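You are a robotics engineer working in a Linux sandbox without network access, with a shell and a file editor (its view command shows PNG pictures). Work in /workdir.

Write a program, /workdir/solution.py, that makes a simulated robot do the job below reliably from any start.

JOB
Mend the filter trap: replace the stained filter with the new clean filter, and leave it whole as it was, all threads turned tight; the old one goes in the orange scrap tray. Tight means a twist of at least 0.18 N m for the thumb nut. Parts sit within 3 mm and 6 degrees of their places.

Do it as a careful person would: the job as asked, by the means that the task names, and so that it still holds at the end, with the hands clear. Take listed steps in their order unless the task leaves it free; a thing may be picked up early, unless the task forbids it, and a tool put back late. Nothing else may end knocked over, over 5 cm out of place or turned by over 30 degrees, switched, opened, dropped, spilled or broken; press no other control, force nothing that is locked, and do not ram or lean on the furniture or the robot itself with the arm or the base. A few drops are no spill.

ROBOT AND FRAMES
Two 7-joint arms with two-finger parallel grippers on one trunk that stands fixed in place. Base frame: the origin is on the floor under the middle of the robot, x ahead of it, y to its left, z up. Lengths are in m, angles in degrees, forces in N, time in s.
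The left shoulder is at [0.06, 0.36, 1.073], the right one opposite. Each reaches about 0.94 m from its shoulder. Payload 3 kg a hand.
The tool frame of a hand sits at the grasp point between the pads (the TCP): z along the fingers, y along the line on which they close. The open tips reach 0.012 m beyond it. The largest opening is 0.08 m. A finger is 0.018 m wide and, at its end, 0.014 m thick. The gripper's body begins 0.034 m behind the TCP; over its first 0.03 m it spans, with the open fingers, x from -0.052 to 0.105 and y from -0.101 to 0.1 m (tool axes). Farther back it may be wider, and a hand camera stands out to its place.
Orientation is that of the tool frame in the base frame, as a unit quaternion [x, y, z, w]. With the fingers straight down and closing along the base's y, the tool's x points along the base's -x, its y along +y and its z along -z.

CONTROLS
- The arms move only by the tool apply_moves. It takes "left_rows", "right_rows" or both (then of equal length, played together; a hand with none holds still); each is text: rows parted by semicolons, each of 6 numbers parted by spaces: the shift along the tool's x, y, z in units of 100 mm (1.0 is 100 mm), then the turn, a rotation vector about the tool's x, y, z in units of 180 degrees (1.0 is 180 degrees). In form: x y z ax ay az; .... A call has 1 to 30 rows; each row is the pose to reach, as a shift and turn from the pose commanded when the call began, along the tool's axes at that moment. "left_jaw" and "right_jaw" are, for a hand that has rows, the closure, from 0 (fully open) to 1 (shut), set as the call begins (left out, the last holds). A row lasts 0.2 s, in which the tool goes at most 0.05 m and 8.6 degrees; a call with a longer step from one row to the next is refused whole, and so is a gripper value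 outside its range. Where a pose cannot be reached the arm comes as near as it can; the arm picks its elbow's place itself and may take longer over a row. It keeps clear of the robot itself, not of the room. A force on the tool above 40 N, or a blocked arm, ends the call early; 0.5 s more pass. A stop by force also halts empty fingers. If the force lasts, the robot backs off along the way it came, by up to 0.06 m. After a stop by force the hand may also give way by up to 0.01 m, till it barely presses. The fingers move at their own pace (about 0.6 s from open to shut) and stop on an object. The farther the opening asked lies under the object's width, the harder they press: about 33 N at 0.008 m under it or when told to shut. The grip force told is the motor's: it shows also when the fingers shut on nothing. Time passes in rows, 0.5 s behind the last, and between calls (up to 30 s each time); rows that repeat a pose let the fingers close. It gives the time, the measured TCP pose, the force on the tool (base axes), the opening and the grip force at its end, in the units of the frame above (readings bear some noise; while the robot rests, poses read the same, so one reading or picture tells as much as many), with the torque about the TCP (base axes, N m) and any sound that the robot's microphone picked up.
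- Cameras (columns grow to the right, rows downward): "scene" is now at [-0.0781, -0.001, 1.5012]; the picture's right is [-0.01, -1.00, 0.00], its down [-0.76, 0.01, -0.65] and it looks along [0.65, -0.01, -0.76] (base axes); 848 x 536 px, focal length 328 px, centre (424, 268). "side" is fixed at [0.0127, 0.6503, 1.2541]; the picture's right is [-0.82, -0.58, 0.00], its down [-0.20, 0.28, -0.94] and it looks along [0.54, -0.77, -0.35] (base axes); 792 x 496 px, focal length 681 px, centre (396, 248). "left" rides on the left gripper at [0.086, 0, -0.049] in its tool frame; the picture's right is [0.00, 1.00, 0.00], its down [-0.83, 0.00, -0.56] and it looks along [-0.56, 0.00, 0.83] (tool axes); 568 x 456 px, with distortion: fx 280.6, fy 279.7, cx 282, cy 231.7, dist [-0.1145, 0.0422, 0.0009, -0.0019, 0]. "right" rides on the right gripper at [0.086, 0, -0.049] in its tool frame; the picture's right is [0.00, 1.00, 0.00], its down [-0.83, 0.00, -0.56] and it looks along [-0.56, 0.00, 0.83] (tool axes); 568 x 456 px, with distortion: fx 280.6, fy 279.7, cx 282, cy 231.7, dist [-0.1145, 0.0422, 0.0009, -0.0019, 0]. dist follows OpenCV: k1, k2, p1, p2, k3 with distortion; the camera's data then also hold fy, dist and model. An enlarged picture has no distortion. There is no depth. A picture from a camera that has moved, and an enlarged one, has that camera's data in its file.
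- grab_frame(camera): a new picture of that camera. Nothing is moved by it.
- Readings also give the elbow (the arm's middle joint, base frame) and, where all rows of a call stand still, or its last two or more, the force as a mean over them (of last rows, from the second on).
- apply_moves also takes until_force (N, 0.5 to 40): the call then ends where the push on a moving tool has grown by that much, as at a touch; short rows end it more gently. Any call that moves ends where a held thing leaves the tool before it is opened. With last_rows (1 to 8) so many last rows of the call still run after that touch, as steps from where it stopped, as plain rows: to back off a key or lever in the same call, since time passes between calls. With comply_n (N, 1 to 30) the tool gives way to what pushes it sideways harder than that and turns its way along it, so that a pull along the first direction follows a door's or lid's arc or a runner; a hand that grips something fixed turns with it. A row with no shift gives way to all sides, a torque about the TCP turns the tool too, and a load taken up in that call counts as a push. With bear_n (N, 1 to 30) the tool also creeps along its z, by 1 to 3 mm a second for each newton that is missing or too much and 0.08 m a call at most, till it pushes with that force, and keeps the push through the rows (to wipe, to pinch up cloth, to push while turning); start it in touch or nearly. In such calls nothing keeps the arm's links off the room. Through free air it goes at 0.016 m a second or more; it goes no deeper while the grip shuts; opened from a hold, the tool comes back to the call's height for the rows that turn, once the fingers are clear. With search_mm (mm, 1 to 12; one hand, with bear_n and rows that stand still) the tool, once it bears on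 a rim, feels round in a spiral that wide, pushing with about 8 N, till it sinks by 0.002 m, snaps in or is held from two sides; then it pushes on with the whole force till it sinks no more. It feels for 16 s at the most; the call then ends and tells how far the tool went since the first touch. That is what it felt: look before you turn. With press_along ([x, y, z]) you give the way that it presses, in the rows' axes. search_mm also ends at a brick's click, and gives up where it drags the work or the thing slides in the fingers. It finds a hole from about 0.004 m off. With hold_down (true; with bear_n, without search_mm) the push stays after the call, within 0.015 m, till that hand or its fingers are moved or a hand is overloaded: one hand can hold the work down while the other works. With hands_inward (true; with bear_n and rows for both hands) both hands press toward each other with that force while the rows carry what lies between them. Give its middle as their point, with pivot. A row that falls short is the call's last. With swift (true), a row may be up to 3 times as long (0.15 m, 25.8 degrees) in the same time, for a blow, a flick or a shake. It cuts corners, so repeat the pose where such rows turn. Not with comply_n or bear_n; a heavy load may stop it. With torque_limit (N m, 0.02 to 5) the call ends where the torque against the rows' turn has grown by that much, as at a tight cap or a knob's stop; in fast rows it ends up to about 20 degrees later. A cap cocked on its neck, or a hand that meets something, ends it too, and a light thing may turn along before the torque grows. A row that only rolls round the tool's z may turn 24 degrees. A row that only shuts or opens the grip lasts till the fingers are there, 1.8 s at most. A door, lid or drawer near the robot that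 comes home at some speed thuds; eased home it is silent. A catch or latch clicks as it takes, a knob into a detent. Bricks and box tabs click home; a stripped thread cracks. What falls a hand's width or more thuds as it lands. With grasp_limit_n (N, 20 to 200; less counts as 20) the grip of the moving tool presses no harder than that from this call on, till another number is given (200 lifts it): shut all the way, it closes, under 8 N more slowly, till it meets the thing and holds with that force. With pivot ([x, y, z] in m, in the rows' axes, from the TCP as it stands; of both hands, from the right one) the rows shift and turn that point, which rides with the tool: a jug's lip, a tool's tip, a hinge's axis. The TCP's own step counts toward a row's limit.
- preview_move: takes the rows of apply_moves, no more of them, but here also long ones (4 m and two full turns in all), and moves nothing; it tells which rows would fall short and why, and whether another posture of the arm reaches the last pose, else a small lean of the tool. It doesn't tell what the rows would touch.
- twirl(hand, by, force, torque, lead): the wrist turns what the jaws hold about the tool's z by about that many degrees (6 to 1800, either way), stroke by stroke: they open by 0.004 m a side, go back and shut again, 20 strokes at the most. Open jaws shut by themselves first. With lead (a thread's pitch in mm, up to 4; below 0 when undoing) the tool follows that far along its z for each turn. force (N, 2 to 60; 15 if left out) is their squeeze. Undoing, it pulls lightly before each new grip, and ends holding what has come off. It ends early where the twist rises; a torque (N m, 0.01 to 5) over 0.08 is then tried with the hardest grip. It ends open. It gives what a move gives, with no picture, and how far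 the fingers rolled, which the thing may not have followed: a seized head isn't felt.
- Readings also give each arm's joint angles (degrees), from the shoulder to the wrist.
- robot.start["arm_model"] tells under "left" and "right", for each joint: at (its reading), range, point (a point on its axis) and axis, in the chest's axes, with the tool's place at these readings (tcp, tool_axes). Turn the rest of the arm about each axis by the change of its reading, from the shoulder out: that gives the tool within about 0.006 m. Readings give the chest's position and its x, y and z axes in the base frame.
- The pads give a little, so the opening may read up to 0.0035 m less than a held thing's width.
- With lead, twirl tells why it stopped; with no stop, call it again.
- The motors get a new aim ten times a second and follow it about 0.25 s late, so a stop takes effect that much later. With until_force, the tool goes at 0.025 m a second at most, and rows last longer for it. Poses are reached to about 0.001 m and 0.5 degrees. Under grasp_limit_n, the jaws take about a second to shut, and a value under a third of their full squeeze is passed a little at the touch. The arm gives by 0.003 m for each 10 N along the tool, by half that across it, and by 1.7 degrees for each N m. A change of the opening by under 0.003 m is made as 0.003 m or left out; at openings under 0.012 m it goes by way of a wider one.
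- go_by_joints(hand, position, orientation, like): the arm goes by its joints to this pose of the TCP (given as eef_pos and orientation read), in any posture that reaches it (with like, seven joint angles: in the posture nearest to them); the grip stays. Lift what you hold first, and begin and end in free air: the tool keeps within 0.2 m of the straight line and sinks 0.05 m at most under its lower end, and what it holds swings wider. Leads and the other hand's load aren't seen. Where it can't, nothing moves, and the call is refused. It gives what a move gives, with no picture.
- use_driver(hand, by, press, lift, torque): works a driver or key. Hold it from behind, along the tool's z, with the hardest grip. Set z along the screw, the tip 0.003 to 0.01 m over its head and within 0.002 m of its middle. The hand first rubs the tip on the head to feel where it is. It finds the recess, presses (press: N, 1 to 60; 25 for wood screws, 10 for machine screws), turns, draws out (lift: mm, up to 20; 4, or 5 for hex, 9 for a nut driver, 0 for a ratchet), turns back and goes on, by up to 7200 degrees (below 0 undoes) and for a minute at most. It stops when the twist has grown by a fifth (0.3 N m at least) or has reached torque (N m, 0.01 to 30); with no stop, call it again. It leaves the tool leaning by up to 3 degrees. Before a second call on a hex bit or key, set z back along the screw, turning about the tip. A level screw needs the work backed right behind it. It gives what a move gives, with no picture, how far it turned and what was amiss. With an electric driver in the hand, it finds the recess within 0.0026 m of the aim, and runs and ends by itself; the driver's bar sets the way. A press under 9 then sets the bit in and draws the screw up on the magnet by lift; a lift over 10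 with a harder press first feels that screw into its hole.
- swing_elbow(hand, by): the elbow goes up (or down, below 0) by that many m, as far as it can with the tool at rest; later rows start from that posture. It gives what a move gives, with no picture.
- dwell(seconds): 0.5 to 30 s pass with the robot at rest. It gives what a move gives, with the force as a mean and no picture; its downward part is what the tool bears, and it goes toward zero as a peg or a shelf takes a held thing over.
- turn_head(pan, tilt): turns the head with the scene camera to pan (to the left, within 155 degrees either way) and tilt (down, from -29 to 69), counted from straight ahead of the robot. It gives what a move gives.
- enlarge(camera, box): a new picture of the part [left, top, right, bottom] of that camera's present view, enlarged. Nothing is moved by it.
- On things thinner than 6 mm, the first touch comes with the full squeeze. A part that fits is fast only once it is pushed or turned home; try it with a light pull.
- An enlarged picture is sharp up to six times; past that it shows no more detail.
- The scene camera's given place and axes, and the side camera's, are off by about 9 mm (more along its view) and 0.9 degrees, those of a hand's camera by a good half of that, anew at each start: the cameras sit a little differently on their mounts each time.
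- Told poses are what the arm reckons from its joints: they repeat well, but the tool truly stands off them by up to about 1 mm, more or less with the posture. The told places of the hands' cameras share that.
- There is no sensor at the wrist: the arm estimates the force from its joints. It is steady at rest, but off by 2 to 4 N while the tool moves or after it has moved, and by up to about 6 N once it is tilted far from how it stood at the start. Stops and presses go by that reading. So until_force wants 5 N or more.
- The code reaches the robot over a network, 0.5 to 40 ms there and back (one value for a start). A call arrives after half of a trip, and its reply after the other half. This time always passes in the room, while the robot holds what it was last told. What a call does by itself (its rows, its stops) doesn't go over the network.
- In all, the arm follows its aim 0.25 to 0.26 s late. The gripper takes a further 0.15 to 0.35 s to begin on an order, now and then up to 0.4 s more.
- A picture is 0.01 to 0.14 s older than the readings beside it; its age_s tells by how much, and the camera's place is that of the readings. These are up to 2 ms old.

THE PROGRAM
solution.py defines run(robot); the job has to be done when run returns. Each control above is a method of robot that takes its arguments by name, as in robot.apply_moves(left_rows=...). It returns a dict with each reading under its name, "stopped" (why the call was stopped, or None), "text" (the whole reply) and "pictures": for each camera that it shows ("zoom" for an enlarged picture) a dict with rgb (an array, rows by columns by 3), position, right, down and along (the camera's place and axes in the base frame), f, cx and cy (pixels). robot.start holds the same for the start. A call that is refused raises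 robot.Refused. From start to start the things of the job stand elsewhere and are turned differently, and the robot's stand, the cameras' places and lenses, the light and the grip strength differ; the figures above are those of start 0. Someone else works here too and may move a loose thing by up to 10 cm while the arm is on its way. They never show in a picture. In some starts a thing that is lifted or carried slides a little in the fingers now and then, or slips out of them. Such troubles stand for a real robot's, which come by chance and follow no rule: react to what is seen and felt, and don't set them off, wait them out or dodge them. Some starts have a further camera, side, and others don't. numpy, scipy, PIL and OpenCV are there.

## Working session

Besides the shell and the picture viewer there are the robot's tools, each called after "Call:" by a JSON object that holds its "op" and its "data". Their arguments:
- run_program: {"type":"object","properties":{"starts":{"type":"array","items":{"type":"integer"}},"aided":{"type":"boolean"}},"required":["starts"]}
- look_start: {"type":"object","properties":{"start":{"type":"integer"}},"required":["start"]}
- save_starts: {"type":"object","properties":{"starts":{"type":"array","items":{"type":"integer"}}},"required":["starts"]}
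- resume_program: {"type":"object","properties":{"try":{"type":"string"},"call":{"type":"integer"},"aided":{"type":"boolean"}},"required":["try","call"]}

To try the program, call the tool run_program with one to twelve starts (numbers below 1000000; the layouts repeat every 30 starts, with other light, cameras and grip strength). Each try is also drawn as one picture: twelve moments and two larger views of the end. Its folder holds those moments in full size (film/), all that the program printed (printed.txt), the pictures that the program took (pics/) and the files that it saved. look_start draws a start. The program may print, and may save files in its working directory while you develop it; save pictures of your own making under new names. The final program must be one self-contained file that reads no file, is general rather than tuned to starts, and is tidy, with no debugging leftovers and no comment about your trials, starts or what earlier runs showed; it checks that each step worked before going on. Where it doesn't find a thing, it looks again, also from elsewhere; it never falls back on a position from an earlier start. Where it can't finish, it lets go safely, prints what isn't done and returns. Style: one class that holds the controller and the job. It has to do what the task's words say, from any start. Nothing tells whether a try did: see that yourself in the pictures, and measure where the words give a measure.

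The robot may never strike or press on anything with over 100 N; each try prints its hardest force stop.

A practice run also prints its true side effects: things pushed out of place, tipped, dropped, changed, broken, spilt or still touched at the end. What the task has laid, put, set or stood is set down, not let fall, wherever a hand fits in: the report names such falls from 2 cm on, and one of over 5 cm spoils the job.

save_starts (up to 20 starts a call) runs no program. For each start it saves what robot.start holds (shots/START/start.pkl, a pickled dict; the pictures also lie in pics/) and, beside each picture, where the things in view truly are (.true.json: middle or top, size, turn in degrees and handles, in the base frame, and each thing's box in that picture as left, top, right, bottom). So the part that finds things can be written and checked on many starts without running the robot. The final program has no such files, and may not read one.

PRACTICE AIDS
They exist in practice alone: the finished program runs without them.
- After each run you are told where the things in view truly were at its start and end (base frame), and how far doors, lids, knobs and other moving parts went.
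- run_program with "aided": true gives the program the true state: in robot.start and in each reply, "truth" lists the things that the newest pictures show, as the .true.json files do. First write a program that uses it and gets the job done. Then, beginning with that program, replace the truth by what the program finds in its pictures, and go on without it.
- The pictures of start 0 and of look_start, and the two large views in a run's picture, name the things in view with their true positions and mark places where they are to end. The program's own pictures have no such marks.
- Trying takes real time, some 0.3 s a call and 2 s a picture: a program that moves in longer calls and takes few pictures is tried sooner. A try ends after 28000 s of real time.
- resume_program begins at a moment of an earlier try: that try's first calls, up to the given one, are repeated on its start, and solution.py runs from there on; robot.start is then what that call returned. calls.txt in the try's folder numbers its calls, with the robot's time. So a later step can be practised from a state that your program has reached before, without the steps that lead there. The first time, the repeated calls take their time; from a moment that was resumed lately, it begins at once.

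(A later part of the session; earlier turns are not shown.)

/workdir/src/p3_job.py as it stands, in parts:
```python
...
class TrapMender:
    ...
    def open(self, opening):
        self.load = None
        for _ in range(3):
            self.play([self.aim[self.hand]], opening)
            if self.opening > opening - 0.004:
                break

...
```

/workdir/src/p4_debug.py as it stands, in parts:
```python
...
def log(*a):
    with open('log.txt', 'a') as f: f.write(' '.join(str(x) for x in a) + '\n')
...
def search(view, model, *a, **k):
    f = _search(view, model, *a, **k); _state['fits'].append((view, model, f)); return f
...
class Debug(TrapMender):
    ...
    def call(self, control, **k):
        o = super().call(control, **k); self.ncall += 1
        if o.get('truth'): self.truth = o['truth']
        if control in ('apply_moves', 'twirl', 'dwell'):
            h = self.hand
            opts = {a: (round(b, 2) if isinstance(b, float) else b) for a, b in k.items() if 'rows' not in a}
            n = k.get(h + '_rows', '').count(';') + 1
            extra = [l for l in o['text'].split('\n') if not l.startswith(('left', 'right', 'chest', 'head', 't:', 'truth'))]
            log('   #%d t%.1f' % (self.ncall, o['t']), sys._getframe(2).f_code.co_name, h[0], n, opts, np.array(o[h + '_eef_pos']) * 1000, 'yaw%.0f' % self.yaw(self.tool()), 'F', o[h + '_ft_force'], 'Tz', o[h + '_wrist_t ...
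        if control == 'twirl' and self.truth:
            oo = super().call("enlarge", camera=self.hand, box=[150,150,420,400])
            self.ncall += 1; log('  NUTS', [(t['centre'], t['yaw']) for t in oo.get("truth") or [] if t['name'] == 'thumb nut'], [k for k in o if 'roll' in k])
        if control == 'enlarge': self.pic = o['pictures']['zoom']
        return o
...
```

```bash
cd /workdir && for s in 38 39 51; do echo "=== $s"; grep -n -i -B3 -A3 -E "40 N|above 40|force on the tool (was|exceed|rose)|blocked" runs/014_start$s/log.txt | cut -c1-330; done; cat runs/014_start*/log.txt | grep -o -E "stopped in row [0-9]+ \((left|right) hand\): .{60}" | sed -E 's/row [0-9]+ \((left|right) hand\)//' | sort | uniq -c
```

```text
=== 38
446-   #396 t675.8 tighten_nut l 1 {'hand': 'left', 'by': 180, 'force': 30, 'torque': 0.3, 'lead': 1.0} [620.4 200.  832.7] yaw-8 F [-0.9, 1.1, 0.6] Tz 0.18 op 0.037 0.1 the twist at the wrist rose to the torque asked for ['fingers rolled: 1.0', 'strokes: 2', 'stopped: the twist at the wrist rose to the torque asked for']
447-  NUTS [([0.62, 0.2, 0.826], -117.0), ([0.62, 0.1, 0.826], 135.0)] ['fingers rolled']
448-   #398 t676.6 open l 1 {'left_jaw': 0.54} [620.4 200.  832.7] yaw-8 F [-0.9, 1.0, 0.7] Tz 0.18 op 0.037 0.1  
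449:   #399 t691.8 tighten_nut l 1 {'hand': 'left', 'by': 180, 'force': 30, 'torque': 0.3, 'lead': 1.0} [620.1 199.  832.7] yaw-85 F [1.0, 2.7, 0.5] Tz 0.21 op 0.0246 30.9 the force on the tool passed its limit at 40 N (the readings are from after the stop); the commanded pose is now the measured one ['stops so far: 1, the harde
450-  NUTS [([0.62, 0.2, 0.826], -118.0), ([0.62, 0.1, 0.826], 135.0)] ['fingers rolled']
451:   #401 t692.7 open l 1 {'left_jaw': 0.54} [620.2 199.1 832.7] yaw-85 F [0.2, 2.8, 0.5] Tz 0.19 op 0.0367 0.0  ['stops so far: 1, the hardest at 40 N']
452:   #402 t694.6 roll l 7 {} [619.7 199.1 832.7] yaw74 F [-0.6, -0.4, -1.0] Tz 0.08 op 0.0367 0.0  ['stops so far: 1, the hardest at 40 N']
453:   #403 t695.6 move l 2 {} [620.8 200.2 832.6] yaw74 F [-0.6, 0.5, 1.3] Tz 0.14 op 0.0367 0.1  ['stops so far: 1, the hardest at 40 N']
454:   #404 t696.7 shut l 1 {'grasp_limit_n': 200, 'left_jaw': 1.0} [620.2 200.7 832.7] yaw74 F [-2.1, 0.9, -0.2] Tz 0.1 op 0.0246 36.2  ['stops so far: 1, the hardest at 40 N']
455-   #405 t697.6 roll l 12 {'torque_limit': 0.3} [619.9 199.9 832.6] yaw63 F [-1.4, 0.7, -0.1] Tz 0.24 op 0.0253 36.1 stopped in row 2 (left hand): the torque grew by the amount asked; the commanded pose is now the measured one 
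456:   #406 t698.5 open l 1 {'left_jaw': 0.54} [620.  200.  832.7] yaw63 F [-0.3, 0.5, -0.8] Tz 0.28 op 0.0374 0.0  ['stops so far: 1, the hardest at 40 N']
457:   #407 t717.7 tighten_nut l 1 {'hand': 'left', 'by': 180, 'force': 30, 'torque': 0.3, 'lead': 1.0} [619.3 198.8 832.4] yaw-120 F [-1.2, 0.3, 0.0] Tz 0.12 op 0.0394 0.0  ['stops so far: 1, the hardest at 40 N', 'fingers rolled: 180.0', 'strokes: 3']
458-  NUTS [([0.62, 0.2, 0.826], -119.0), ([0.62, 0.1, 0.826], 135.0)] ['fingers rolled']
459:   #409 t719.0 open l 1 {'left_jaw': 0.54} [619.3 198.8 832.5] yaw-120 F [-1.2, 0.4, 0.0] Tz 0.11 op 0.0363 0.0  ['stops so far: 1, the hardest at 40 N']
460:   #410 t721.3 roll l 9 {} [620.  198.8 832.6] yaw74 F [-1.9, 1.5, 1.2] Tz 0.26 op 0.0363 0.1  ['stops so far: 1, the hardest at 40 N']
461:   #411 t722.2 move l 2 {} [621.3 199.8 832.5] yaw74 F [-0.2, -0.4, 1.1] Tz 0.3 op 0.0363 0.0  ['stops so far: 1, the hardest at 40 N']
462:   #412 t723.4 shut l 1 {'grasp_limit_n': 200, 'left_jaw': 1.0} [620.2 200.3 831.9] yaw74 F [-1.7, -0.6, 2.3] Tz 0.26 op 0.0246 35.9  ['stops so far: 1, the hardest at 40 N']
463-   #413 t724.5 roll l 12 {'torque_limit': 0.3} [621.2 201.  831.6] yaw32 F [-2.2, -0.2, 1.1] Tz 0.3 op 0.0244 35.9 stopped in row 3 (left hand): the torque grew by the amount asked; the commanded pose is now the measured one 
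464:   #414 t725.7 open l 1 {'left_jaw': 0.54} [621.2 201.  831.6] yaw32 F [-1.2, -0.2, 0.4] Tz 0.22 op 0.0374 0.1  ['stops so far: 1, the hardest at 40 N']
465:   #415 t745.9 tighten_nut l 1 {'hand': 'left', 'by': 180, 'force': 30, 'torque': 0.3, 'lead': 1.0} [620.7 200.3 832.3] yaw-170 F [-0.1, 0.2, 1.7] Tz 0.19 op 0.0383 0.0  ['stops so far: 1, the hardest at 40 N', 'fingers rolled: 180.0', 'strokes: 4']
466-  NUTS [([0.62, 0.2, 0.826], -120.0), ([0.62, 0.1, 0.826], 135.0)] ['fingers rolled']
467:   #417 t746.7 open l 1 {'left_jaw': 0.54} [620.7 200.3 832.2] yaw-170 F [-0.1, 0.2, 1.6] Tz 0.19 op 0.0383 0.0  ['stops so far: 1, the hardest at 40 N']
468:   #418 t749.4 roll l 11 {} [620.3 200.6 832.7] yaw75 F [-0.4, -0.6, -1.3] Tz 0.18 op 0.0383 0.0  ['stops so far: 1, the hardest at 40 N']
469:   #419 t750.3 move l 2 {} [620.5 200.7 832.3] yaw74 F [-0.1, -0.1, 0.0] Tz 0.18 op 0.0383 0.1  ['stops so far: 1, the hardest at 40 N']
470:   #420 t751.4 shut l 1 {'grasp_limit_n': 200, 'left_jaw': 1.0} [620.4 201.1 832.1] yaw74 F [-2.2, 1.4, 1.3] Tz 0.46 op 0.0244 36.4  ['stops so far: 1, the hardest at 40 N']
471-   #421 t752.2 roll l 12 {'torque_limit': 0.3} [620.4 201.2 832.1] yaw74 F [0.3, 1.0, 0.5] Tz 0.21 op 0.0246 36.3 stopped in row 2 (left hand): the torque grew by the amount asked; the commanded pose is now the measured one 
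472:   #422 t753.3 open l 1 {'left_jaw': 0.54} [620.5 201.2 832.1] yaw73 F [-0.2, 0.3, 1.0] Tz 0.03 op 0.0365 0.0  ['stops so far: 1, the hardest at 40 N']
473:   #423 t771.5 tighten_nut l 1 {'hand': 'left', 'by': 180, 'force': 30, 'torque': 0.3, 'lead': 1.0} [620.  200.  832.7] yaw-105 F [1.0, -0.3, 0.5] Tz 0.13 op 0.0385 0.1  ['stops so far: 1, the hardest at 40 N', 'fingers rolled: 180.0', 'strokes: 3']
474-  NUTS [([0.62, 0.2, 0.826], -120.0), ([0.62, 0.1, 0.826], 135.0)] ['fingers rolled']
475:   #425 t772.2 open l 1 {'left_jaw': 0.54} [620.  200.  832.7] yaw-105 F [0.9, -0.2, 0.5] Tz 0.13 op 0.0385 0.0  ['stops so far: 1, the hardest at 40 N']
476:   #426 t774.4 roll l 8 {} [620.3 200.1 832.7] yaw74 F [-0.2, 0.9, -0.1] Tz 0.02 op 0.0385 0.0  ['stops so far: 1, the hardest at 40 N']
477:   #427 t775.4 move l 2 {} [620.1 199.9 832.8] yaw74 F [-0.6, 1.0, -0.1] Tz 0.06 op 0.0385 0.0  ['stops so far: 1, the hardest at 40 N']
478:   #428 t776.5 shut l 1 {'grasp_limit_n': 200, 'left_jaw': 1.0} [620.  200.1 832.4] yaw74 F [-4.1, 1.7, 0.8] Tz 0.19 op 0.0244 35.8  ['stops so far: 1, the hardest at 40 N']
479-   #429 t777.3 roll l 12 {'torque_limit': 0.3} [619.9 199.7 832.3] yaw71 F [0.3, 0.2, -0.4] Tz 0.28 op 0.0246 35.8 stopped in row 2 (left hand): the torque grew by the amount asked; the commanded pose is now the measured one 
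480:   #430 t778.2 open l 1 {'left_jaw': 0.54} [619.8 199.5 832.3] yaw71 F [-0.5, -1.0, -0.5] Tz 0.14 op 0.0367 0.1  ['stops so far: 1, the hardest at 40 N']
481:   #431 t789.2 tighten_nut l 1 {'hand': 'left', 'by': 180, 'force': 30, 'torque': 0.3, 'lead': 1.0} [619.9 199.7 832.9] yaw-109 F [-0.8, 0.9, 1.2] Tz 0.14 op 0.0387 0.0  ['stops so far: 1, the hardest at 40 N', 'fingers rolled: 180.0', 'strokes: 2']
482-  NUTS [([0.62, 0.2, 0.826], -121.0), ([0.62, 0.1, 0.826], 135.0)] ['fingers rolled']
483:   #433 t790.0 open l 1 {'left_jaw': 0.54} [619.9 199.8 832.9] yaw-109 F [-0.8, 0.9, 1.4] Tz 0.15 op 0.0387 0.1  ['stops so far: 1, the hardest at 40 N']
484:   #434 t792.1 roll l 8 {} [620.5 200.4 832.9] yaw74 F [0.2, -0.3, 0.5] Tz 0.11 op 0.0387 0.1  ['stops so far: 1, the hardest at 40 N']
485:   #435 t793.0 move l 2 {} [621.3 200.4 832.4] yaw74 F [-0.6, 0.8, -0.5] Tz 0.1 op 0.0387 0.0  ['stops so far: 1, the hardest at 40 N']
486:   #436 t794.2 shut l 1 {'grasp_limit_n': 200, 'left_jaw': 1.0} [620.2 200.3 832.2] yaw74 F [-3.2, -0.2, -0.4] Tz 0.1 op 0.0244 35.8  ['stops so far: 1, the hardest at 40 N']
487-   #437 t795.0 roll l 12 {'torque_limit': 0.3} [620.3 200.5 832.2] yaw66 F [0.3, 0.9, 0.3] Tz 0.0 op 0.0251 35.5 stopped in row 2 (left hand): the torque grew by the amount asked; the commanded pose is now the measured one 
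488:   #438 t796.1 open l 1 {'left_jaw': 0.54} [620.3 200.5 832.2] yaw66 F [0.1, 0.9, 0.3] Tz 0.12 op 0.0372 0.0  ['stops so far: 1, the hardest at 40 N']
489:   #439 t812.1 tighten_nut l 1 {'hand': 'left', 'by': 180, 'force': 30, 'torque': 0.3, 'lead': 1.0} [620.6 200.5 831.8] yaw34 F [1.3, 1.1, 0.7] Tz -0.11 op 0.0398 0.1 the twist at the wrist rose to the torque asked for ['stops so far: 1, the hardest at 40 N', 'fingers rolled: 59.0', 'strokes: 2', 'stopped: the twist at the w
490-  NUTS [([0.62, 0.2, 0.826], -121.0), ([0.62, 0.1, 0.826], 135.0)] ['fingers rolled']
491:   #441 t813.4 open l 1 {'left_jaw': 0.54} [620.6 200.5 831.8] yaw34 F [1.3, 1.0, 0.7] Tz -0.11 op 0.0367 0.1  ['stops so far: 1, the hardest at 40 N']
492:   #442 t823.3 tighten_nut l 1 {'hand': 'left', 'by': 180, 'force': 30, 'torque': 0.3, 'lead': 1.0} [617.7 198.  832.6] yaw-146 F [-0.1, 0.0, 0.9] Tz 0.08 op 0.0376 0.1  ['stops so far: 1, the hardest at 40 N', 'fingers rolled: 180.0', 'strokes: 2']
493-  NUTS [([0.62, 0.2, 0.826], -122.0), ([0.62, 0.1, 0.826], 135.0)] ['fingers rolled']
494:   #444 t824.1 open l 1 {'left_jaw': 0.54} [617.7 198.  832.7] yaw-146 F [0.0, 0.0, 0.8] Tz 0.08 op 0.0376 0.1  ['stops so far: 1, the hardest at 40 N']
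495:   #445 t826.7 roll l 10 {} [617.5 197.8 832.9] yaw74 F [0.2, -0.2, -0.9] Tz 0.23 op 0.0376 0.0  ['stops so far: 1, the hardest at 40 N']
496:   #446 t827.6 move l 2 {} [620.7 200.3 832.9] yaw74 F [-1.1, 0.5, 0.4] Tz 0.19 op 0.0376 0.0  ['stops so far: 1, the hardest at 40 N']
497:   #447 t828.8 shut l 1 {'grasp_limit_n': 200, 'left_jaw': 1.0} [620.2 200.9 833. ] yaw75 F [-4.9, 2.6, 3.2] Tz 0.33 op 0.0242 35.8  ['stops so far: 1, the hardest at 40 N']
498-   #448 t829.6 roll l 12 {'torque_limit': 0.3} [620.4 201.3 833. ] yaw73 F [-2.1, 2.6, 0.3] Tz 0.23 op 0.0244 35.9 stopped in row 2 (left hand): the torque grew by the amount asked; the commanded pose is now the measured one 
499:   #449 t830.7 open l 1 {'left_jaw': 0.54} [620.6 200.4 832.9] yaw72 F [0.4, -0.6, 0.7] Tz 0.07 op 0.0374 0.1  ['stops so far: 1, the hardest at 40 N']
500:   #450 t847.7 tighten_nut l 1 {'hand': 'left', 'by': 180, 'force': 30, 'torque': 0.3, 'lead': 1.0} [620.2 200.4 832.8] yaw32 F [0.6, 1.3, -0.6] Tz 0.25 op 0.0392 0.0 the twist at the wrist rose to the torque asked for ['stops so far: 1, the hardest at 40 N', 'fingers rolled: 77.0', 'strokes: 2', 'stopped: the twist at the w
501-  NUTS [([0.62, 0.2, 0.826], -122.0), ([0.62, 0.1, 0.826], 135.0)] ['fingers rolled']
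502:   #452 t848.9 open l 1 {'left_jaw': 0.54} [620.2 200.4 832.8] yaw32 F [0.7, 1.3, -0.5] Tz 0.25 op 0.0361 0.1  ['stops so far: 1, the hardest at 40 N']
503:   #453 t858.5 tighten_nut l 1 {'hand': 'left', 'by': 180, 'force': 30, 'torque': 0.3, 'lead': 1.0} [621.1 199.2 833. ] yaw-148 F [-0.3, 0.3, -0.1] Tz 0.09 op 0.0378 0.1  ['stops so far: 1, the hardest at 40 N', 'fingers rolled: 180.0', 'strokes: 2']
504-  NUTS [([0.62, 0.2, 0.826], -122.0), ([0.62, 0.1, 0.826], 135.0)] ['fingers rolled']
505:   #455 t859.2 open l 1 {'left_jaw': 0.54} [621.1 199.2 833. ] yaw-148 F [-0.3, 0.3, -0.1] Tz 0.09 op 0.0378 0.0  ['stops so far: 1, the hardest at 40 N']
506:   #456 t861.7 roll l 10 {} [620.7 199.2 832.9] yaw74 F [-0.2, -0.4, 1.4] Tz 0.17 op 0.0378 0.2  ['stops so far: 1, the hardest at 40 N']
507:   #457 t862.6 move l 2 {} [620.5 200.2 832. ] yaw74 F [0.5, 0.9, 1.5] Tz 0.18 op 0.0378 0.1  ['stops so far: 1, the hardest at 40 N']
508:   #458 t863.8 shut l 1 {'grasp_limit_n': 200, 'left_jaw': 1.0} [620.2 200.3 832. ] yaw74 F [-1.5, 0.5, 1.1] Tz 0.32 op 0.0242 36.3  ['stops so far: 1, the hardest at 40 N']
509-   #459 t865.0 roll l 12 {'torque_limit': 0.3} [621.  200.6 831.9] yaw28 F [-0.4, 0.9, 1.6] Tz 0.38 op 0.0244 35.8 stopped in row 3 (left hand): the torque grew by the amount asked; the commanded pose is now the measured one 
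510:   #460 t866.1 open l 1 {'left_jaw': 0.54} [621.  200.5 831.9] yaw28 F [0.0, 0.9, 1.5] Tz 0.21 op 0.0374 0.1  ['stops so far: 1, the hardest at 40 N']
511:   #461 t880.8 tighten_nut l 1 {'hand': 'left', 'by': 180, 'force': 30, 'torque': 0.3, 'lead': 1.0} [620.9 199.9 831.5] yaw-14 F [-1.1, 0.8, 0.9] Tz 0.15 op 0.0381 0.0 the twist at the wrist rose to the torque asked for ['stops so far: 1, the hardest at 40 N', 'fingers rolled: 37.0', 'strokes: 2', 'stopped: the twist at the 
512-  NUTS [([0.62, 0.2, 0.826], -123.0), ([0.62, 0.1, 0.826], 135.0)] ['fingers rolled']
513:   #463 t881.5 open l 1 {'left_jaw': 0.54} [620.9 199.9 831.5] yaw-14 F [-1.1, 0.8, 0.9] Tz 0.15 op 0.0381 0.0  ['stops so far: 1, the hardest at 40 N']
514:   #464 t891.4 tighten_nut l 1 {'hand': 'left', 'by': 180, 'force': 30, 'torque': 0.3, 'lead': 1.0} [619.5 200.2 832.2] yaw-194 F [0.4, -1.1, -0.9] Tz 0.08 op 0.0378 0.1  ['stops so far: 1, the hardest at 40 N', 'fingers rolled: 180.0', 'strokes: 2']
515-  NUTS [([0.62, 0.2, 0.826], -123.0), ([0.62, 0.1, 0.826], 135.0)] ['fingers rolled']
516:   #466 t892.1 open l 1 {'left_jaw': 0.54} [619.5 200.2 832.2] yaw-194 F [0.3, -1.1, -0.9] Tz 0.08 op 0.0378 0.0  ['stops so far: 1, the hardest at 40 N']
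517:   #467 t895.0 roll l 12 {} [619.  200.  832.2] yaw74 F [-1.8, 1.3, 1.2] Tz 0.28 op 0.0378 0.0  ['stops so far: 1, the hardest at 40 N']
518:   #468 t896.0 move l 2 {} [620.6 200.8 832.3] yaw74 F [-0.2, 0.7, 0.9] Tz 0.11 op 0.0378 0.0  ['stops so far: 1, the hardest at 40 N']
519:   #469 t897.1 shut l 1 {'grasp_limit_n': 200, 'left_jaw': 1.0} [620.2 200.9 832.2] yaw74 F [-3.2, 1.2, 1.6] Tz 0.29 op 0.0242 35.9  ['stops so far: 1, the hardest at 40 N']
520-   #470 t897.9 roll l 12 {'torque_limit': 0.3} [620.3 201.  832.4] yaw69 F [-1.4, -1.4, 0.6] Tz 0.23 op 0.0249 36.1 stopped in row 2 (left hand): the torque grew by the amount asked; the commanded pose is now the measured one 
521:   #471 t899.0 open l 1 {'left_jaw': 0.54} [620.4 201.  832.4] yaw69 F [0.1, 1.2, -0.3] Tz 0.12 op 0.0367 0.0  ['stops so far: 1, the hardest at 40 N']
522:   #472 t916.8 tighten_nut l 1 {'hand': 'left', 'by': 180, 'force': 30, 'torque': 0.3, 'lead': 1.0} [620.4 200.2 833.1] yaw-11 F [-0.2, 2.0, 0.6] Tz 0.06 op 0.0387 0.1 the twist at the wrist rose to the torque asked for ['stops so far: 1, the hardest at 40 N', 'fingers rolled: 136.0', 'strokes: 3', 'stopped: the twist at the
523-  NUTS [([0.62, 0.2, 0.826], -123.0), ([0.62, 0.1, 0.826], 135.0)] ['fingers rolled']
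524:   #474 t917.6 open l 1 {'left_jaw': 0.54} [620.4 200.2 833.1] yaw-11 F [-0.2, 1.9, 0.6] Tz 0.06 op 0.0387 0.1  ['stops so far: 1, the hardest at 40 N']
525:   #475 t929.8 tighten_nut l 1 {'hand': 'left', 'by': 180, 'force': 30, 'torque': 0.3, 'lead': 1.0} [620.6 200.1 832.9] yaw-11 F [-1.1, -0.8, 1.4] Tz 0.1 op 0.0376 0.0 the twist at the wrist rose to the torque asked for ['stops so far: 1, the hardest at 40 N', 'fingers rolled: 1.0', 'strokes: 2', 'stopped: the twist at the w
526-  NUTS [([0.62, 0.2, 0.826], -124.0), ([0.62, 0.1, 0.826], 135.0)] ['fingers rolled']
527:   #477 t930.6 open l 1 {'left_jaw': 0.54} [620.6 200.1 832.9] yaw-11 F [-0.9, -0.9, 1.3] Tz 0.1 op 0.0376 0.0  ['stops so far: 1, the hardest at 40 N']
528:   #478 t932.1 move l 5 {} [620.4 199.9 883.6] yaw-11 F [0.2, -0.7, 0.8] Tz 0.0 op 0.0376 0.0  ['stops so far: 1, the hardest at 40 N']
529-  look 62 inspect 
530-  INSPECT second nut at [620.7 200.4 826. ] slant 0.3 yaw 116.2 ERR [0.7 0.4 0. ] tilt 0 yaw -124.0 score 1.00 
531:   #480 t932.9 open l 1 {'left_jaw': 0.53} [620.4 199.8 883.4] yaw-11 F [0.1, -0.6, 0.9] Tz 0.0 op 0.0376 0.1  ['stops so far: 1, the hardest at 40 N']
532:   #481 t934.2 move l 4 {} [620.8 199.9 929.1] yaw-11 F [0.8, -1.5, -1.2] Tz -0.01 op 0.0376 0.0  ['stops so far: 1, the hardest at 40 N']
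533:   #482 t936.8 move l 10 {} [ 389.6  429.8 1112.7] yaw-0 F [0.3, -0.8, -0.1] Tz 0.12 op 0.0376 0.0  ['stops so far: 1, the hardest at 40 N']
< truncated lines 90-125 >
...'left_jaw': 0.54} [669.6 148.9 834.7] yaw-199 F [0.4, -1.0, 0.9] Tz 0.19 op 0.0364 0.2  ['stops so far: 1, the hardest at 40 N']
436:   #386 t664.0 roll l 12 {} [669.4 148.7 835.1] yaw71 F [-0.7, 0.6, 0.3] Tz 0.07 op 0.0364 0.0  ['stops so far: 1, the hardest at 40 N']
437:   #387 t664.9 move l 2 {} [669.5 148.9 835. ] yaw71 F [-0.7, 0.8, 0.5] Tz 0.11 op 0.0364 0.0  ['stops so far: 1, the hardest at 40 N']
438:   #388 t666.2 shut l 1 {'grasp_limit_n': 200, 'left_jaw': 1.0} [669.6 148.9 835. ] yaw71 F [0.0, 0.5, 0.3] Tz 0.1 op 0.0234 43.0  ['stops so far: 1, the hardest at 40 N']
439:   #389 t669.3 roll l 12 {'torque_limit': 0.3} [670.9 149.5 834.4] yaw-199 F [1.5, 4.5, -1.0] Tz -0.02 op 0.0234 42.7  ['stops so far: 1, the hardest at 40 N']
440:   #390 t670.6 open l 1 {'left_jaw': 0.54} [670.9 149.3 834.5] yaw-199 F [0.3, 0.8, -1.0] Tz -0.07 op 0.0367 0.1  ['stops so far: 1, the hardest at 40 N']
441:   #391 t673.5 roll l 12 {} [669.8 148.9 833.9] yaw71 F [-0.1, 1.3, 0.7] Tz 0.03 op 0.0367 0.2  ['stops so far: 1, the hardest at 40 N']
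442:   #392 t674.5 move l 2 {} [669.8 148.4 833.8] yaw71 F [-0.4, 0.7, 0.9] Tz 0.0 op 0.0367 0.1  ['stops so far: 1, the hardest at 40 N']
443:   #393 t675.6 shut l 1 {'grasp_limit_n': 200, 'left_jaw': 1.0} [669.7 148.5 833.8] yaw71 F [-0.6, 1.0, 0.8] Tz 0.01 op 0.0234 43.5  ['stops so far: 1, the hardest at 40 N']
444:   #394 t680.1 roll l 12 {'torque_limit': 0.3} [671.1 149.3 833.2] yaw-199 F [3.3, 0.2, 0.7] Tz 0.12 op 0.0234 43.0  ['stops so far: 1, the hardest at 40 N']
445:   #395 t681.3 open l 1 {'left_jaw': 0.54} [669.9 149.1 833.3] yaw-199 F [-0.4, 0.3, 1.1] Tz 0.16 op 0.0364 0.1  ['stops so far: 1, the hardest at 40 N']
446:   #396 t684.5 roll l 12 {} [670.1 148.2 833.3] yaw71 F [-1.3, -0.1, 0.1] Tz 0.05 op 0.0364 0.1  ['stops so far: 1, the hardest at 40 N']
447:   #397 t685.4 move l 2 {} [670.1 148.4 833.3] yaw71 F [-1.4, -0.1, 0.0] Tz 0.06 op 0.0364 0.0  ['stops so far: 1, the hardest at 40 N']
448:   #398 t686.5 shut l 1 {'grasp_limit_n': 200, 'left_jaw': 1.0} [669.9 149.3 833.2] yaw71 F [-1.5, -0.1, 0.3] Tz 0.0 op 0.0234 42.9  ['stops so far: 1, the hardest at 40 N']
449-   #399 t688.0 roll l 12 {'torque_limit': 0.3} [670.1 149.5 833.1] yaw-4 F [1.8, 2.5, 0.6] Tz -0.06 op 0.0234 42.6 stopped in row 5 (left hand): the torque grew by the amount asked; the commanded pose is now the measured one 
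450:   #400 t689.1 open l 1 {'left_jaw': 0.54} [670.1 149.4 833.2] yaw-4 F [-0.2, 1.4, 1.1] Tz 0.05 op 0.0367 0.1  ['stops so far: 1, the hardest at 40 N']
451:   #401 t701.1 tighten_nut l 1 {'hand': 'left', 'by': 180, 'force': 30, 'torque': 0.3, 'lead': 1.0} [670.6 149.6 833.1] yaw-5 F [-0.2, -0.8, 1.3] Tz -0.07 op 0.0378 0.0 the twist at the wrist rose to the torque asked for ['stops so far: 1, the hardest at 40 N', 'fingers rolled: 1.0', 'strokes: 2', 'stopped: the twist at the 
452-  NUTS [([0.67, 0.15, 0.826], -118.0), ([0.67, 0.05, 0.826], 144.0)] ['fingers rolled']
453:   #403 t701.9 open l 1 {'left_jaw': 0.54} [670.5 149.6 833.1] yaw-5 F [-0.2, -0.8, 1.4] Tz -0.09 op 0.0378 0.1  ['stops so far: 1, the hardest at 40 N']
454:   #404 t714.0 tighten_nut l 1 {'hand': 'left', 'by': 180, 'force': 30, 'torque': 0.3, 'lead': 1.0} [670.6 149.6 833.2] yaw-6 F [1.1, -0.3, -0.7] Tz 0.04 op 0.0378 0.1 the twist at the wrist rose to the torque asked for ['stops so far: 1, the hardest at 40 N', 'fingers rolled: 1.0', 'strokes: 2', 'stopped: the twist at the w
455-  NUTS [([0.67, 0.15, 0.826], -118.0), ([0.67, 0.05, 0.826], 144.0)] ['fingers rolled']
456:   #406 t714.7 open l 1 {'left_jaw': 0.54} [670.6 149.6 833.1] yaw-6 F [1.1, -0.3, -0.6] Tz 0.02 op 0.0378 0.0  ['stops so far: 1, the hardest at 40 N']
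457:   #407 t716.2 move l 5 {} [670.6 149.6 882.9] yaw-6 F [0.5, -1.3, 0.4] Tz -0.01 op 0.0378 0.0  ['stops so far: 1, the hardest at 40 N']
458-  look 62 inspect 
459-  INSPECT second nut at [669.6 149.3 826.2] slant 0.1 yaw 91.3 ERR [-0.4 -0.7  0.2] tilt 0 yaw -118.0 score 0.99 
460:   #409 t717.1 open l 1 {'left_jaw': 0.53} [670.6 149.5 882.8] yaw-6 F [0.6, -1.2, 0.4] Tz -0.02 op 0.0378 0.1  ['stops so far: 1, the hardest at 40 N']
461:   #410 t718.4 move l 4 {} [670.2 149.5 929.8] yaw-6 F [-0.1, -0.3, 0.9] Tz 0.03 op 0.0378 0.0  ['stops so far: 1, the hardest at 40 N']
462:   #411 t721.1 move l 11 {} [ 389.7  429.1 1112.5] yaw-0 F [0.3, 0.9, -0.1] Tz 0.07 op 0.0378 0.0  ['stops so far: 1, the hardest at 40 N']
=== 51
400-   #350 t594.0 move l 3 {} [570.1 250.1 844.8] yaw78 F [-1.0, 1.7, 0.9] Tz -0.09 op 0.0245 44.5  
401-   #351 t595.3 feel l 4 {'until_force': 6} [570.4 250.1 840.1] yaw78 F [-1.1, 0.9, 1.2] Tz 0.03 op 0.0245 45.2 stopped in row 4 (left hand): the force on the tool changed by as much as was asked; the commanded pose now lies on the row's line, as far along as th 
402-   #352 t596.3 feel l 2 {'until_force': 6} [570.4 250.1 840.1] yaw78 F [-1.3, 0.8, 2.2] Tz 0.04 op 0.0245 45.1 stopped in row 2 (left hand): the force on the tool changed by as much as was asked; the commanded pose now lies on the row's line, as far along as th 
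403:   #353 t601.2 start_nut l 30 {} [570.2 251.4 839.6] yaw-84 F [0.9, -0.9, 2.2] Tz 0.0 op 0.0234 45.1 stopped in row 22 (left hand): the force on the tool passed its limit at 40 N (the readings are from after the stop); the commanded pose is now the me 
404:   #354 t602.1 comes_up l 2 {} [570.2 251.4 839.6] yaw-84 F [5.3, -1.6, -9.9] Tz -0.01 op 0.0234 45.4  ['stops so far: 1, the hardest at 40 N']
405:   #355 t602.9 comes_up l 1 {} [570.2 251.4 839.6] yaw-84 F [0.6, -0.6, 1.4] Tz 0.0 op 0.0234 45.2  ['stops so far: 1, the hardest at 40 N']
406:   #356 t604.2 open l 1 {'left_jaw': 0.54} [570.2 251.4 839.6] yaw-84 F [0.2, 0.0, 2.0] Tz 0.03 op 0.0364 0.0  ['stops so far: 1, the hardest at 40 N']
407:   #357 t606.4 roll l 8 {} [570.  251.6 839.7] yaw78 F [-1.0, 1.9, 1.1] Tz -0.06 op 0.0364 0.1  ['stops so far: 1, the hardest at 40 N']
408:   #358 t607.3 move l 2 {} [570.  251.5 839.7] yaw77 F [-0.9, 1.7, 1.0] Tz -0.02 op 0.0364 0.0  ['stops so far: 1, the hardest at 40 N']
409:   #359 t608.5 shut l 1 {'grasp_limit_n': 200, 'left_jaw': 1.0} [570.5 251.4 839.9] yaw77 F [1.3, 0.7, 1.3] Tz 0.03 op 0.0248 44.9  ['stops so far: 1, the hardest at 40 N']
410:   #360 t611.4 roll l 12 {'torque_limit': 0.3} [569.1 250.6 839.2] yaw-193 F [-3.3, -1.8, 1.0] Tz -0.04 op 0.0248 45.2  ['stops so far: 1, the hardest at 40 N']
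411:   #361 t612.5 open l 1 {'left_jaw': 0.54} [570.1 250.8 839. ] yaw-193 F [-1.1, 0.6, 1.1] Tz -0.01 op 0.0371 0.1  ['stops so far: 1, the hardest at 40 N']
412:   #362 t615.5 roll l 12 {} [570.5 252.  838.9] yaw78 F [-1.5, 1.1, 0.3] Tz 0.05 op 0.0371 0.0  ['stops so far: 1, the hardest at 40 N']
413:   #363 t616.4 move l 2 {} [570.4 251.7 838.9] yaw78 F [-1.6, 1.1, 0.4] Tz 0.03 op 0.0371 0.2  ['stops so far: 1, the hardest at 40 N']
414:   #364 t617.6 shut l 1 {'grasp_limit_n': 200, 'left_jaw': 1.0} [570.3 250.9 839. ] yaw78 F [-2.4, 1.3, 1.1] Tz -0.01 op 0.0248 44.8  ['stops so far: 1, the hardest at 40 N']
415:   #365 t620.5 roll l 12 {'torque_limit': 0.3} [569.9 250.6 838.5] yaw-192 F [-0.3, -2.9, 0.5] Tz -0.16 op 0.0248 44.6  ['stops so far: 1, the hardest at 40 N']
416:   #366 t621.7 open l 1 {'left_jaw': 0.54} [570.1 250.6 838. ] yaw-192 F [-0.6, -0.5, 0.2] Tz -0.09 op 0.0371 0.1  ['stops so far: 1, the hardest at 40 N']
417:   #367 t624.6 roll l 12 {} [570.6 251.5 838.3] yaw78 F [-0.1, 1.0, 0.7] Tz -0.11 op 0.0371 0.1  ['stops so far: 1, the hardest at 40 N']
418:   #368 t625.5 move l 2 {} [570.  251.2 838.2] yaw78 F [-0.5, 1.0, 1.2] Tz -0.08 op 0.0371 0.1  ['stops so far: 1, the hardest at 40 N']
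419:   #369 t626.7 shut l 1 {'grasp_limit_n': 200, 'left_jaw': 1.0} [570.4 251.1 838.4] yaw78 F [1.0, 0.2, 1.5] Tz -0.07 op 0.0248 45.3  ['stops so far: 1, the hardest at 40 N']
420:   #370 t630.0 roll l 12 {'torque_limit': 0.3} [569.5 250.6 837.6] yaw-193 F [-4.3, -0.6, 1.9] Tz -0.01 op 0.0248 45.2  ['stops so far: 1, the hardest at 40 N']
421:   #371 t631.2 open l 1 {'left_jaw': 0.54} [569.9 250.8 837.1] yaw-192 F [-0.9, -0.1, 1.7] Tz -0.12 op 0.0371 0.0  ['stops so far: 1, the hardest at 40 N']
422:   #372 t634.1 roll l 12 {} [570.2 250.6 837.4] yaw78 F [-0.6, -0.5, 0.5] Tz -0.07 op 0.0371 0.2  ['stops so far: 1, the hardest at 40 N']
423:   #373 t635.1 move l 2 {} [570.2 250.8 837.5] yaw78 F [-0.7, -0.2, 0.3] Tz -0.07 op 0.0371 0.1  ['stops so far: 1, the hardest at 40 N']
424:   #374 t636.2 shut l 1 {'grasp_limit_n': 200, 'left_jaw': 1.0} [570.1 250.8 837.5] yaw78 F [-1.4, 0.3, 0.8] Tz -0.07 op 0.0252 45.5  ['stops so far: 1, the hardest at 40 N']
425:   #375 t640.7 roll l 12 {'torque_limit': 0.3} [569.6 250.6 836.7] yaw-193 F [-4.5, -0.8, 1.3] Tz -0.12 op 0.0252 44.9  ['stops so far: 1, the hardest at 40 N']
426:   #376 t641.9 open l 1 {'left_jaw': 0.54} [569.6 250.5 836.7] yaw-192 F [-1.0, 0.4, 0.6] Tz -0.13 op 0.0371 0.0  ['stops so far: 1, the hardest at 40 N']
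427:   #377 t644.8 roll l 12 {} [570.1 251.2 836.9] yaw78 F [-1.8, 0.1, -0.1] Tz -0.2 op 0.0371 0.1  ['stops so far: 1, the hardest at 40 N']
428:   #378 t645.8 move l 2 {} [570.1 251.  836.9] yaw78 F [-1.5, 0.0, -0.3] Tz -0.2 op 0.0371 0.0  ['stops so far: 1, the hardest at 40 N']
429:   #379 t646.9 shut l 1 {'grasp_limit_n': 200, 'left_jaw': 1.0} [570.5 251.2 836.1] yaw78 F [-0.3, 0.2, 0.0] Tz -0.21 op 0.0252 44.7  ['stops so far: 1, the hardest at 40 N']
430-   #380 t648.2 roll l 12 {'torque_limit': 0.3} [570.9 250.9 836. ] yaw31 F [-1.9, 0.1, 1.0] Tz 0.07 op 0.0252 45.2 stopped in row 3 (left hand): the torque grew by the amount asked; the commanded pose is now the measured one 
431:   #381 t649.3 open l 1 {'left_jaw': 0.54} [570.9 250.9 836. ] yaw31 F [-1.9, 0.2, 0.8] Tz 0.08 op 0.0371 0.0  ['stops so far: 1, the hardest at 40 N']
432:   #382 t658.0 tighten_nut l 1 {'hand': 'left', 'by': 180, 'force': 30, 'torque': 0.3, 'lead': 1.0} [569.6 250.1 835.6] yaw-149 F [-0.9, -0.5, 1.1] Tz -0.13 op 0.0392 0.0  ['stops so far: 1, the hardest at 40 N', 'fingers rolled: 180.0', 'strokes: 2']
433-  NUTS [([0.57, 0.25, 0.828], -109.0), ([0.57, 0.15, 0.826], -125.0)] ['fingers rolled']
434:   #384 t659.3 open l 1 {'left_jaw': 0.54} [569.6 250.1 835.6] yaw-149 F [-0.9, -0.5, 1.0] Tz -0.13 op 0.0364 0.0  ['stops so far: 1, the hardest at 40 N']
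435:   #385 t661.8 roll l 10 {} [569.3 250.9 836. ] yaw79 F [-1.6, 1.5, 1.1] Tz -0.01 op 0.0364 0.1  ['stops so far: 1, the hardest at 40 N']
436:   #386 t662.8 move l 2 {} [569.3 250.9 836.1] yaw78 F [-1.2, 1.8, 1.1] Tz 0.02 op 0.0364 0.2  ['stops so far: 1, the hardest at 40 N']
437:   #387 t663.9 shut l 1 {'grasp_limit_n': 200, 'left_jaw': 1.0} [570.3 250.8 836.4] yaw78 F [2.0, 0.3, 0.5] Tz -0.04 op 0.0248 45.2  ['stops so far: 1, the hardest at 40 N']
438:   #388 t666.9 roll l 12 {'torque_limit': 0.3} [569.8 250.4 835.5] yaw-192 F [-0.2, -2.9, 1.7] Tz -0.1 op 0.0248 44.4  ['stops so far: 1, the hardest at 40 N']
439:   #389 t667.8 open l 1 {'left_jaw': 0.54} [569.8 251.7 835.7] yaw-192 F [-0.6, 1.0, 1.6] Tz -0.04 op 0.0367 0.1  ['stops so far: 1, the hardest at 40 N']
440:   #390 t670.8 roll l 12 {} [569.3 251.6 835.7] yaw79 F [-0.9, 0.3, 1.2] Tz -0.12 op 0.0367 0.2  ['stops so far: 1, the hardest at 40 N']
441:   #391 t671.7 move l 2 {} [570.3 251.5 835.4] yaw78 F [-1.3, 0.0, 1.6] Tz -0.15 op 0.0367 0.0  ['stops so far: 1, the hardest at 40 N']
442:   #392 t672.8 shut l 1 {'grasp_limit_n': 200, 'left_jaw': 1.0} [570.3 251.3 835.5] yaw78 F [-0.5, -0.6, 1.5] Tz -0.06 op 0.0248 45.0  ['stops so far: 1, the hardest at 40 N']
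443:   #393 t676.6 roll l 12 {'torque_limit': 0.3} [569.2 250.5 834.5] yaw-192 F [-3.4, -1.5, 4.5] Tz -0.24 op 0.0248 44.8  ['stops so far: 1, the hardest at 40 N']
444:   #394 t678.1 open l 1 {'left_jaw': 0.54} [569.2 250.5 834.5] yaw-192 F [-0.7, 0.0, 1.8] Tz -0.24 op 0.0367 0.0  ['stops so far: 1, the hardest at 40 N']
445:   #395 t681.2 roll l 12 {} [570.1 251.3 834.2] yaw78 F [-0.2, 0.4, 1.7] Tz 0.05 op 0.0367 0.0  ['stops so far: 1, the hardest at 40 N']
446:   #396 t682.1 move l 2 {} [570.  251.5 833.9] yaw78 F [-0.1, 0.6, 1.8] Tz 0.03 op 0.0367 0.2  ['stops so far: 1, the hardest at 40 N']
447:   #397 t683.3 shut l 1 {'grasp_limit_n': 200, 'left_jaw': 1.0} [570.4 251.4 834. ] yaw78 F [1.8, 0.2, 1.9] Tz 0.08 op 0.0248 45.1  ['stops so far: 1, the hardest at 40 N']
448-   #398 t686.0 roll l 12 {'torque_limit': 0.3} [570.4 250.8 833.7] yaw-129 F [1.2, -0.7, 0.2] Tz -0.39 op 0.0234 45.3 stopped in row 10 (left hand): the torque grew by the amount asked; the commanded pose is now the measured one 
449:   #399 t687.5 open l 1 {'left_jaw': 0.54} [570.5 250.9 833.7] yaw-129 F [-0.8, -0.5, 0.4] Tz -0.07 op 0.0364 0.1  ['stops so far: 1, the hardest at 40 N']
450:   #400 t700.2 tighten_nut l 1 {'hand': 'left', 'by': 180, 'force': 30, 'torque': 0.3, 'lead': 1.0} [570.6 251.1 833.8] yaw-130 F [-0.7, -0.4, 0.6] Tz 0.12 op 0.0378 0.0 the twist at the wrist rose to the torque asked for ['stops so far: 1, the hardest at 40 N', 'fingers rolled: 1.0', 'strokes: 2', 'stopped: the twist at the
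451-  NUTS [([0.57, 0.25, 0.826], -107.0), ([0.57, 0.15, 0.826], -125.0)] ['fingers rolled']
452:   #402 t701.0 open l 1 {'left_jaw': 0.54} [570.6 251.1 833.8] yaw-130 F [-0.4, -0.3, 0.7] Tz 0.11 op 0.0378 0.1  ['stops so far: 1, the hardest at 40 N']
453:   #403 t713.3 tighten_nut l 1 {'hand': 'left', 'by': 180, 'force': 30, 'torque': 0.3, 'lead': 1.0} [571.  251.6 833.7] yaw-130 F [-0.2, -0.2, 1.2] Tz -0.2 op 0.0378 0.0 the twist at the wrist rose to the torque asked for ['stops so far: 1, the hardest at 40 N', 'fingers rolled: 0.0', 'strokes: 2', 'stopped: the twist at the
454-  NUTS [([0.57, 0.25, 0.826], -107.0), ([0.57, 0.15, 0.826], -125.0)] ['fingers rolled']
455:   #405 t714.1 open l 1 {'left_jaw': 0.54} [571.  251.6 833.7] yaw-130 F [-0.2, -0.4, 1.1] Tz -0.2 op 0.0378 0.1  ['stops so far: 1, the hardest at 40 N']
456:   #406 t715.6 move l 5 {} [570.5 251.3 884.2] yaw-130 F [-1.5, 1.6, 0.5] Tz -0.17 op 0.0378 0.0  ['stops so far: 1, the hardest at 40 N']
457-  look 62 inspect 
458-  INSPECT second nut at [570.4 251.1 827. ] slant 0.1 yaw 103.0 ERR [0.4 1.1 1. ] tilt 0 yaw -107.0 score 1.00 
459:   #408 t716.5 open l 1 {'left_jaw': 0.53} [570.5 251.2 884.1] yaw-130 F [-1.4, 1.5, 0.4] Tz -0.16 op 0.0378 0.0  ['stops so far: 1, the hardest at 40 N']
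460:   #409 t717.9 move l 4 {} [571.  251.1 930.3] yaw-130 F [0.0, 0.2, -0.3] Tz -0.03 op 0.0378 0.0  ['stops so far: 1, the hardest at 40 N']
461:   #410 t722.2 move l 19 {} [ 389.   429.5 1113.7] yaw0 F [0.2, 0.1, 0.9] Tz -0.18 op 0.0378 0.1  ['stops so far: 1, the hardest at 40 N']
      4 stopped in : it sank and bears again, or is held from two sides; the comm
    191 stopped in : the force on the tool changed by as much as was asked; the c
      2 stopped in : the force on the tool passed its limit at 40 N (the readings
      3 stopped in : the held thing left the tool; the commanded pose is now the 
     29 stopped in : the torque grew by the amount asked; the commanded pose is n
```

```bash
cd /workdir && sed -i "s/if not l.startswith(('left', 'right', 'chest', 'head', 't:', 'truth'))/if not l.startswith(('left', 'right', 'chest', 'head', 't:', 'truth', 'stops so'))/" src/p4_debug.py && cat > lg.sh <<'E'
#!/bin/bash
# lg.sh run_start from to  -> compact log lines
sed -n "$2,$3p" /workdir/runs/$1/log.txt | sed -E "s/\['stops so far[^]]*\]//; s/'(left|right)_jaw'/j/; s/'grasp_limit_n'/g/; s/'until_force'/uf/; s/stopped in row ([0-9]+) \((left|right) hand\): (.{32}).*/STOP\1 \3/; s/  +/ /g" | cut -c1-${4:-190}
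E
chmod +x lg.sh; python - <<'E'
import re,glob
for s in (33,35,38,39,40,51,53,56):
    L=open(f'/workdir/runs/014_start{s}/log.txt').read().split('\n'); out=[]
    g=max(float(m) for m in re.findall(r'op 0.02\d+ (\d+\.\d)', '\n'.join(L)))
    for i,l in enumerate(L):
        if l.startswith('STEP screw'): out.append('\n    ')
        if "'by': 180" in l:
            r=re.search(r'rolled: ([\d.]+)',l); nuts=re.findall(r', (0\.8\d+)\], (-?[\d.]+)',L[i+1])
            out.append(('T' if 'torque asked' in l else 'F40' if '40 N (' in l else '-')+(r.group(1)[:-2] if r else '')+'('+'|'.join(a[2:]+':'+b[:-2] for a,b in nuts)+')')
    print(s,g,' '.join(out)[:900])
E
grep -n "passed its limit" runs/014_start39/log.txt | cut -c1-200; grep -n -E "^(STEP|RECOVER|HUNT)" runs/014_start58/log.txt | tail -4
```

```text
33 42.6 
     T1(826:-115) T1(826:-116) 
     T1(826:-124|826:-116) T0(826:-124|826:-116)
35 35.0 
     T44(826:-127) T0(826:-127) 
     T0(826:-131|826:-127) T1(826:-132|826:-127)
38 36.7 
     T2(826:136) T0(826:135) 
     T1(826:-117|826:135) F4060(826:-118|826:135) -180(826:-119|826:135) -180(826:-120|826:135) -180(826:-120|826:135) -180(826:-121|826:135) T59(826:-121|826:135) -180(826:-122|826:135) T77(826:-122|826:135) -180(826:-122|826:135) T37(826:-123|826:135) -180(826:-123|826:135) T136(826:-123|826:135) T1(826:-124|826:135)
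39 43.8 
     -180(828:-2) -180(827:59) T1(826:145) T1(826:144) 
     T1(826:-118|826:144) T1(826:-118|826:144)
40 41.8 
     T1(826:128) T2(826:128) 
     T1(826:141|826:128) T0(826:141|826:128)
51 45.5 
     -180(828:19) -180(828:146) T1(826:-124) T1(826:-125) 
     -180(828:-109|826:-125) T1(826:-107|826:-125) T0(826:-107|826:-125)
53 38.7 
     T2(826:172) T1(826:171) 
     T2(826:-112|826:171) T1(826:-116|826:171)
56 33.9 
     T1(826:-115) T1(826:-117) 
     T1(826:140|826:-117) T1(826:139|826:-117)
404:   #354 t601.9 feel l 4 {'until_force': 6} [670.  149.7 840.8] yaw71 F [-0.7, 0.6, -0.7] Tz 0.1 op 0.0234 43.7 stopped in row 3 (left hand): the force on the tool passed its limit at 40 N (the rea
275:RECOVER stained filter call 240
279:HUNT stained filter
308:STEP fit clean filter call 265 t 422.8
332:STEP fit collar call 284 t 455.2
```

```bash
cd /workdir && grep -h -E "shut . 1 .*: 20," runs/014_start*/log.txt | grep -E "op 0.05" | sed -E 's/.*op //' | cut -c1-12 | sort | uniq -c | tr '\n' ';'; echo; ./lg.sh 014_start32 94 140 | grep -v " move "
```

```text
      1 0.0532 17.0 ;      1 0.0532 17.4 ;      1 0.0534 16.3 ;      1 0.0534 16.4 ;      1 0.0534 16.8 ;      1 0.0536 16.8 ;      1 0.0545 18.1 ;      1 0.0552 20.0 ;      1 0.0554 17.6 ;      1 0.0554 18.4 ;      1 0.0555 19.5 ;      1 0.057 17.2  ;      1 0.057 17.5  ;      1 0.0572 17.3 ;      1 0.0572 19.1 ;      1 0.0572 20.1 ;      1 0.0573 17.3 ;      1 0.0573 17.9 ;      1 0.0573 20.6 ;      1 0.0574 16.7 ;      1 0.0574 17.3 ;      1 0.0574 17.5 ;      1 0.0574 17.8 ;      1 0.0574 18.8 ;      2 0.0574 19.6 ;      1 0.0575 20.2 ;
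 SCAN first nut at [616.9 188.2 764.5] slant 13.6 yaw 6.9 ERR [-3.1 -2.8 -5.5] tilt 42 yaw -98.0 score 0.78
 look 21 inspect 
 INSPECT first nut None [np.float64(0.32)]
HUNT first nut
 look 22 hunt 
 SCAN first nut at [615.1 189.3 767. ] slant 9.6 yaw 9.3 ERR [-4.9 -1.7 -3. ] tilt 42 yaw -98.0 score 0.78
 look 23 inspect 
 INSPECT first nut None [np.float64(0.3)]
HUNT first nut
 look 24 hunt 
 SCAN first nut at [615.5 189.2 767. ] slant 11.0 yaw 8.3 ERR [-4.5 -1.8 -3. ] tilt 42 yaw -98.0 score 0.77
 look 25 inspect 
 INSPECT first nut None [np.float64(0.31)]
HUNT first nut
 look 26 hunt 
 SCAN first nut at [615.6 189. 766.2] slant 10.3 yaw 7.0 ERR [-4.4 -2. -3.8] tilt 42 yaw -98.0 score 0.81
 look 27 inspect 
 INSPECT first nut None [np.float64(0.36)]
HUNT first nut
 look 28 hunt 
 SCAN first nut at [615.5 189.9 767.1] slant 8.2 yaw 10.5 ERR [-4.5 -1.1 -2.9] tilt 42 yaw -98.0 score 0.77
 look 29 inspect 
 INSPECT first nut None [np.float64(0.35)]
HUNT first nut
 look 30 hunt 
 SCAN first nut at [616. 188.9 765.7] slant 11.1 yaw 11.6 ERR [-4. -2.1 -4.3] tilt 42 yaw -98.0 score 0.78
```

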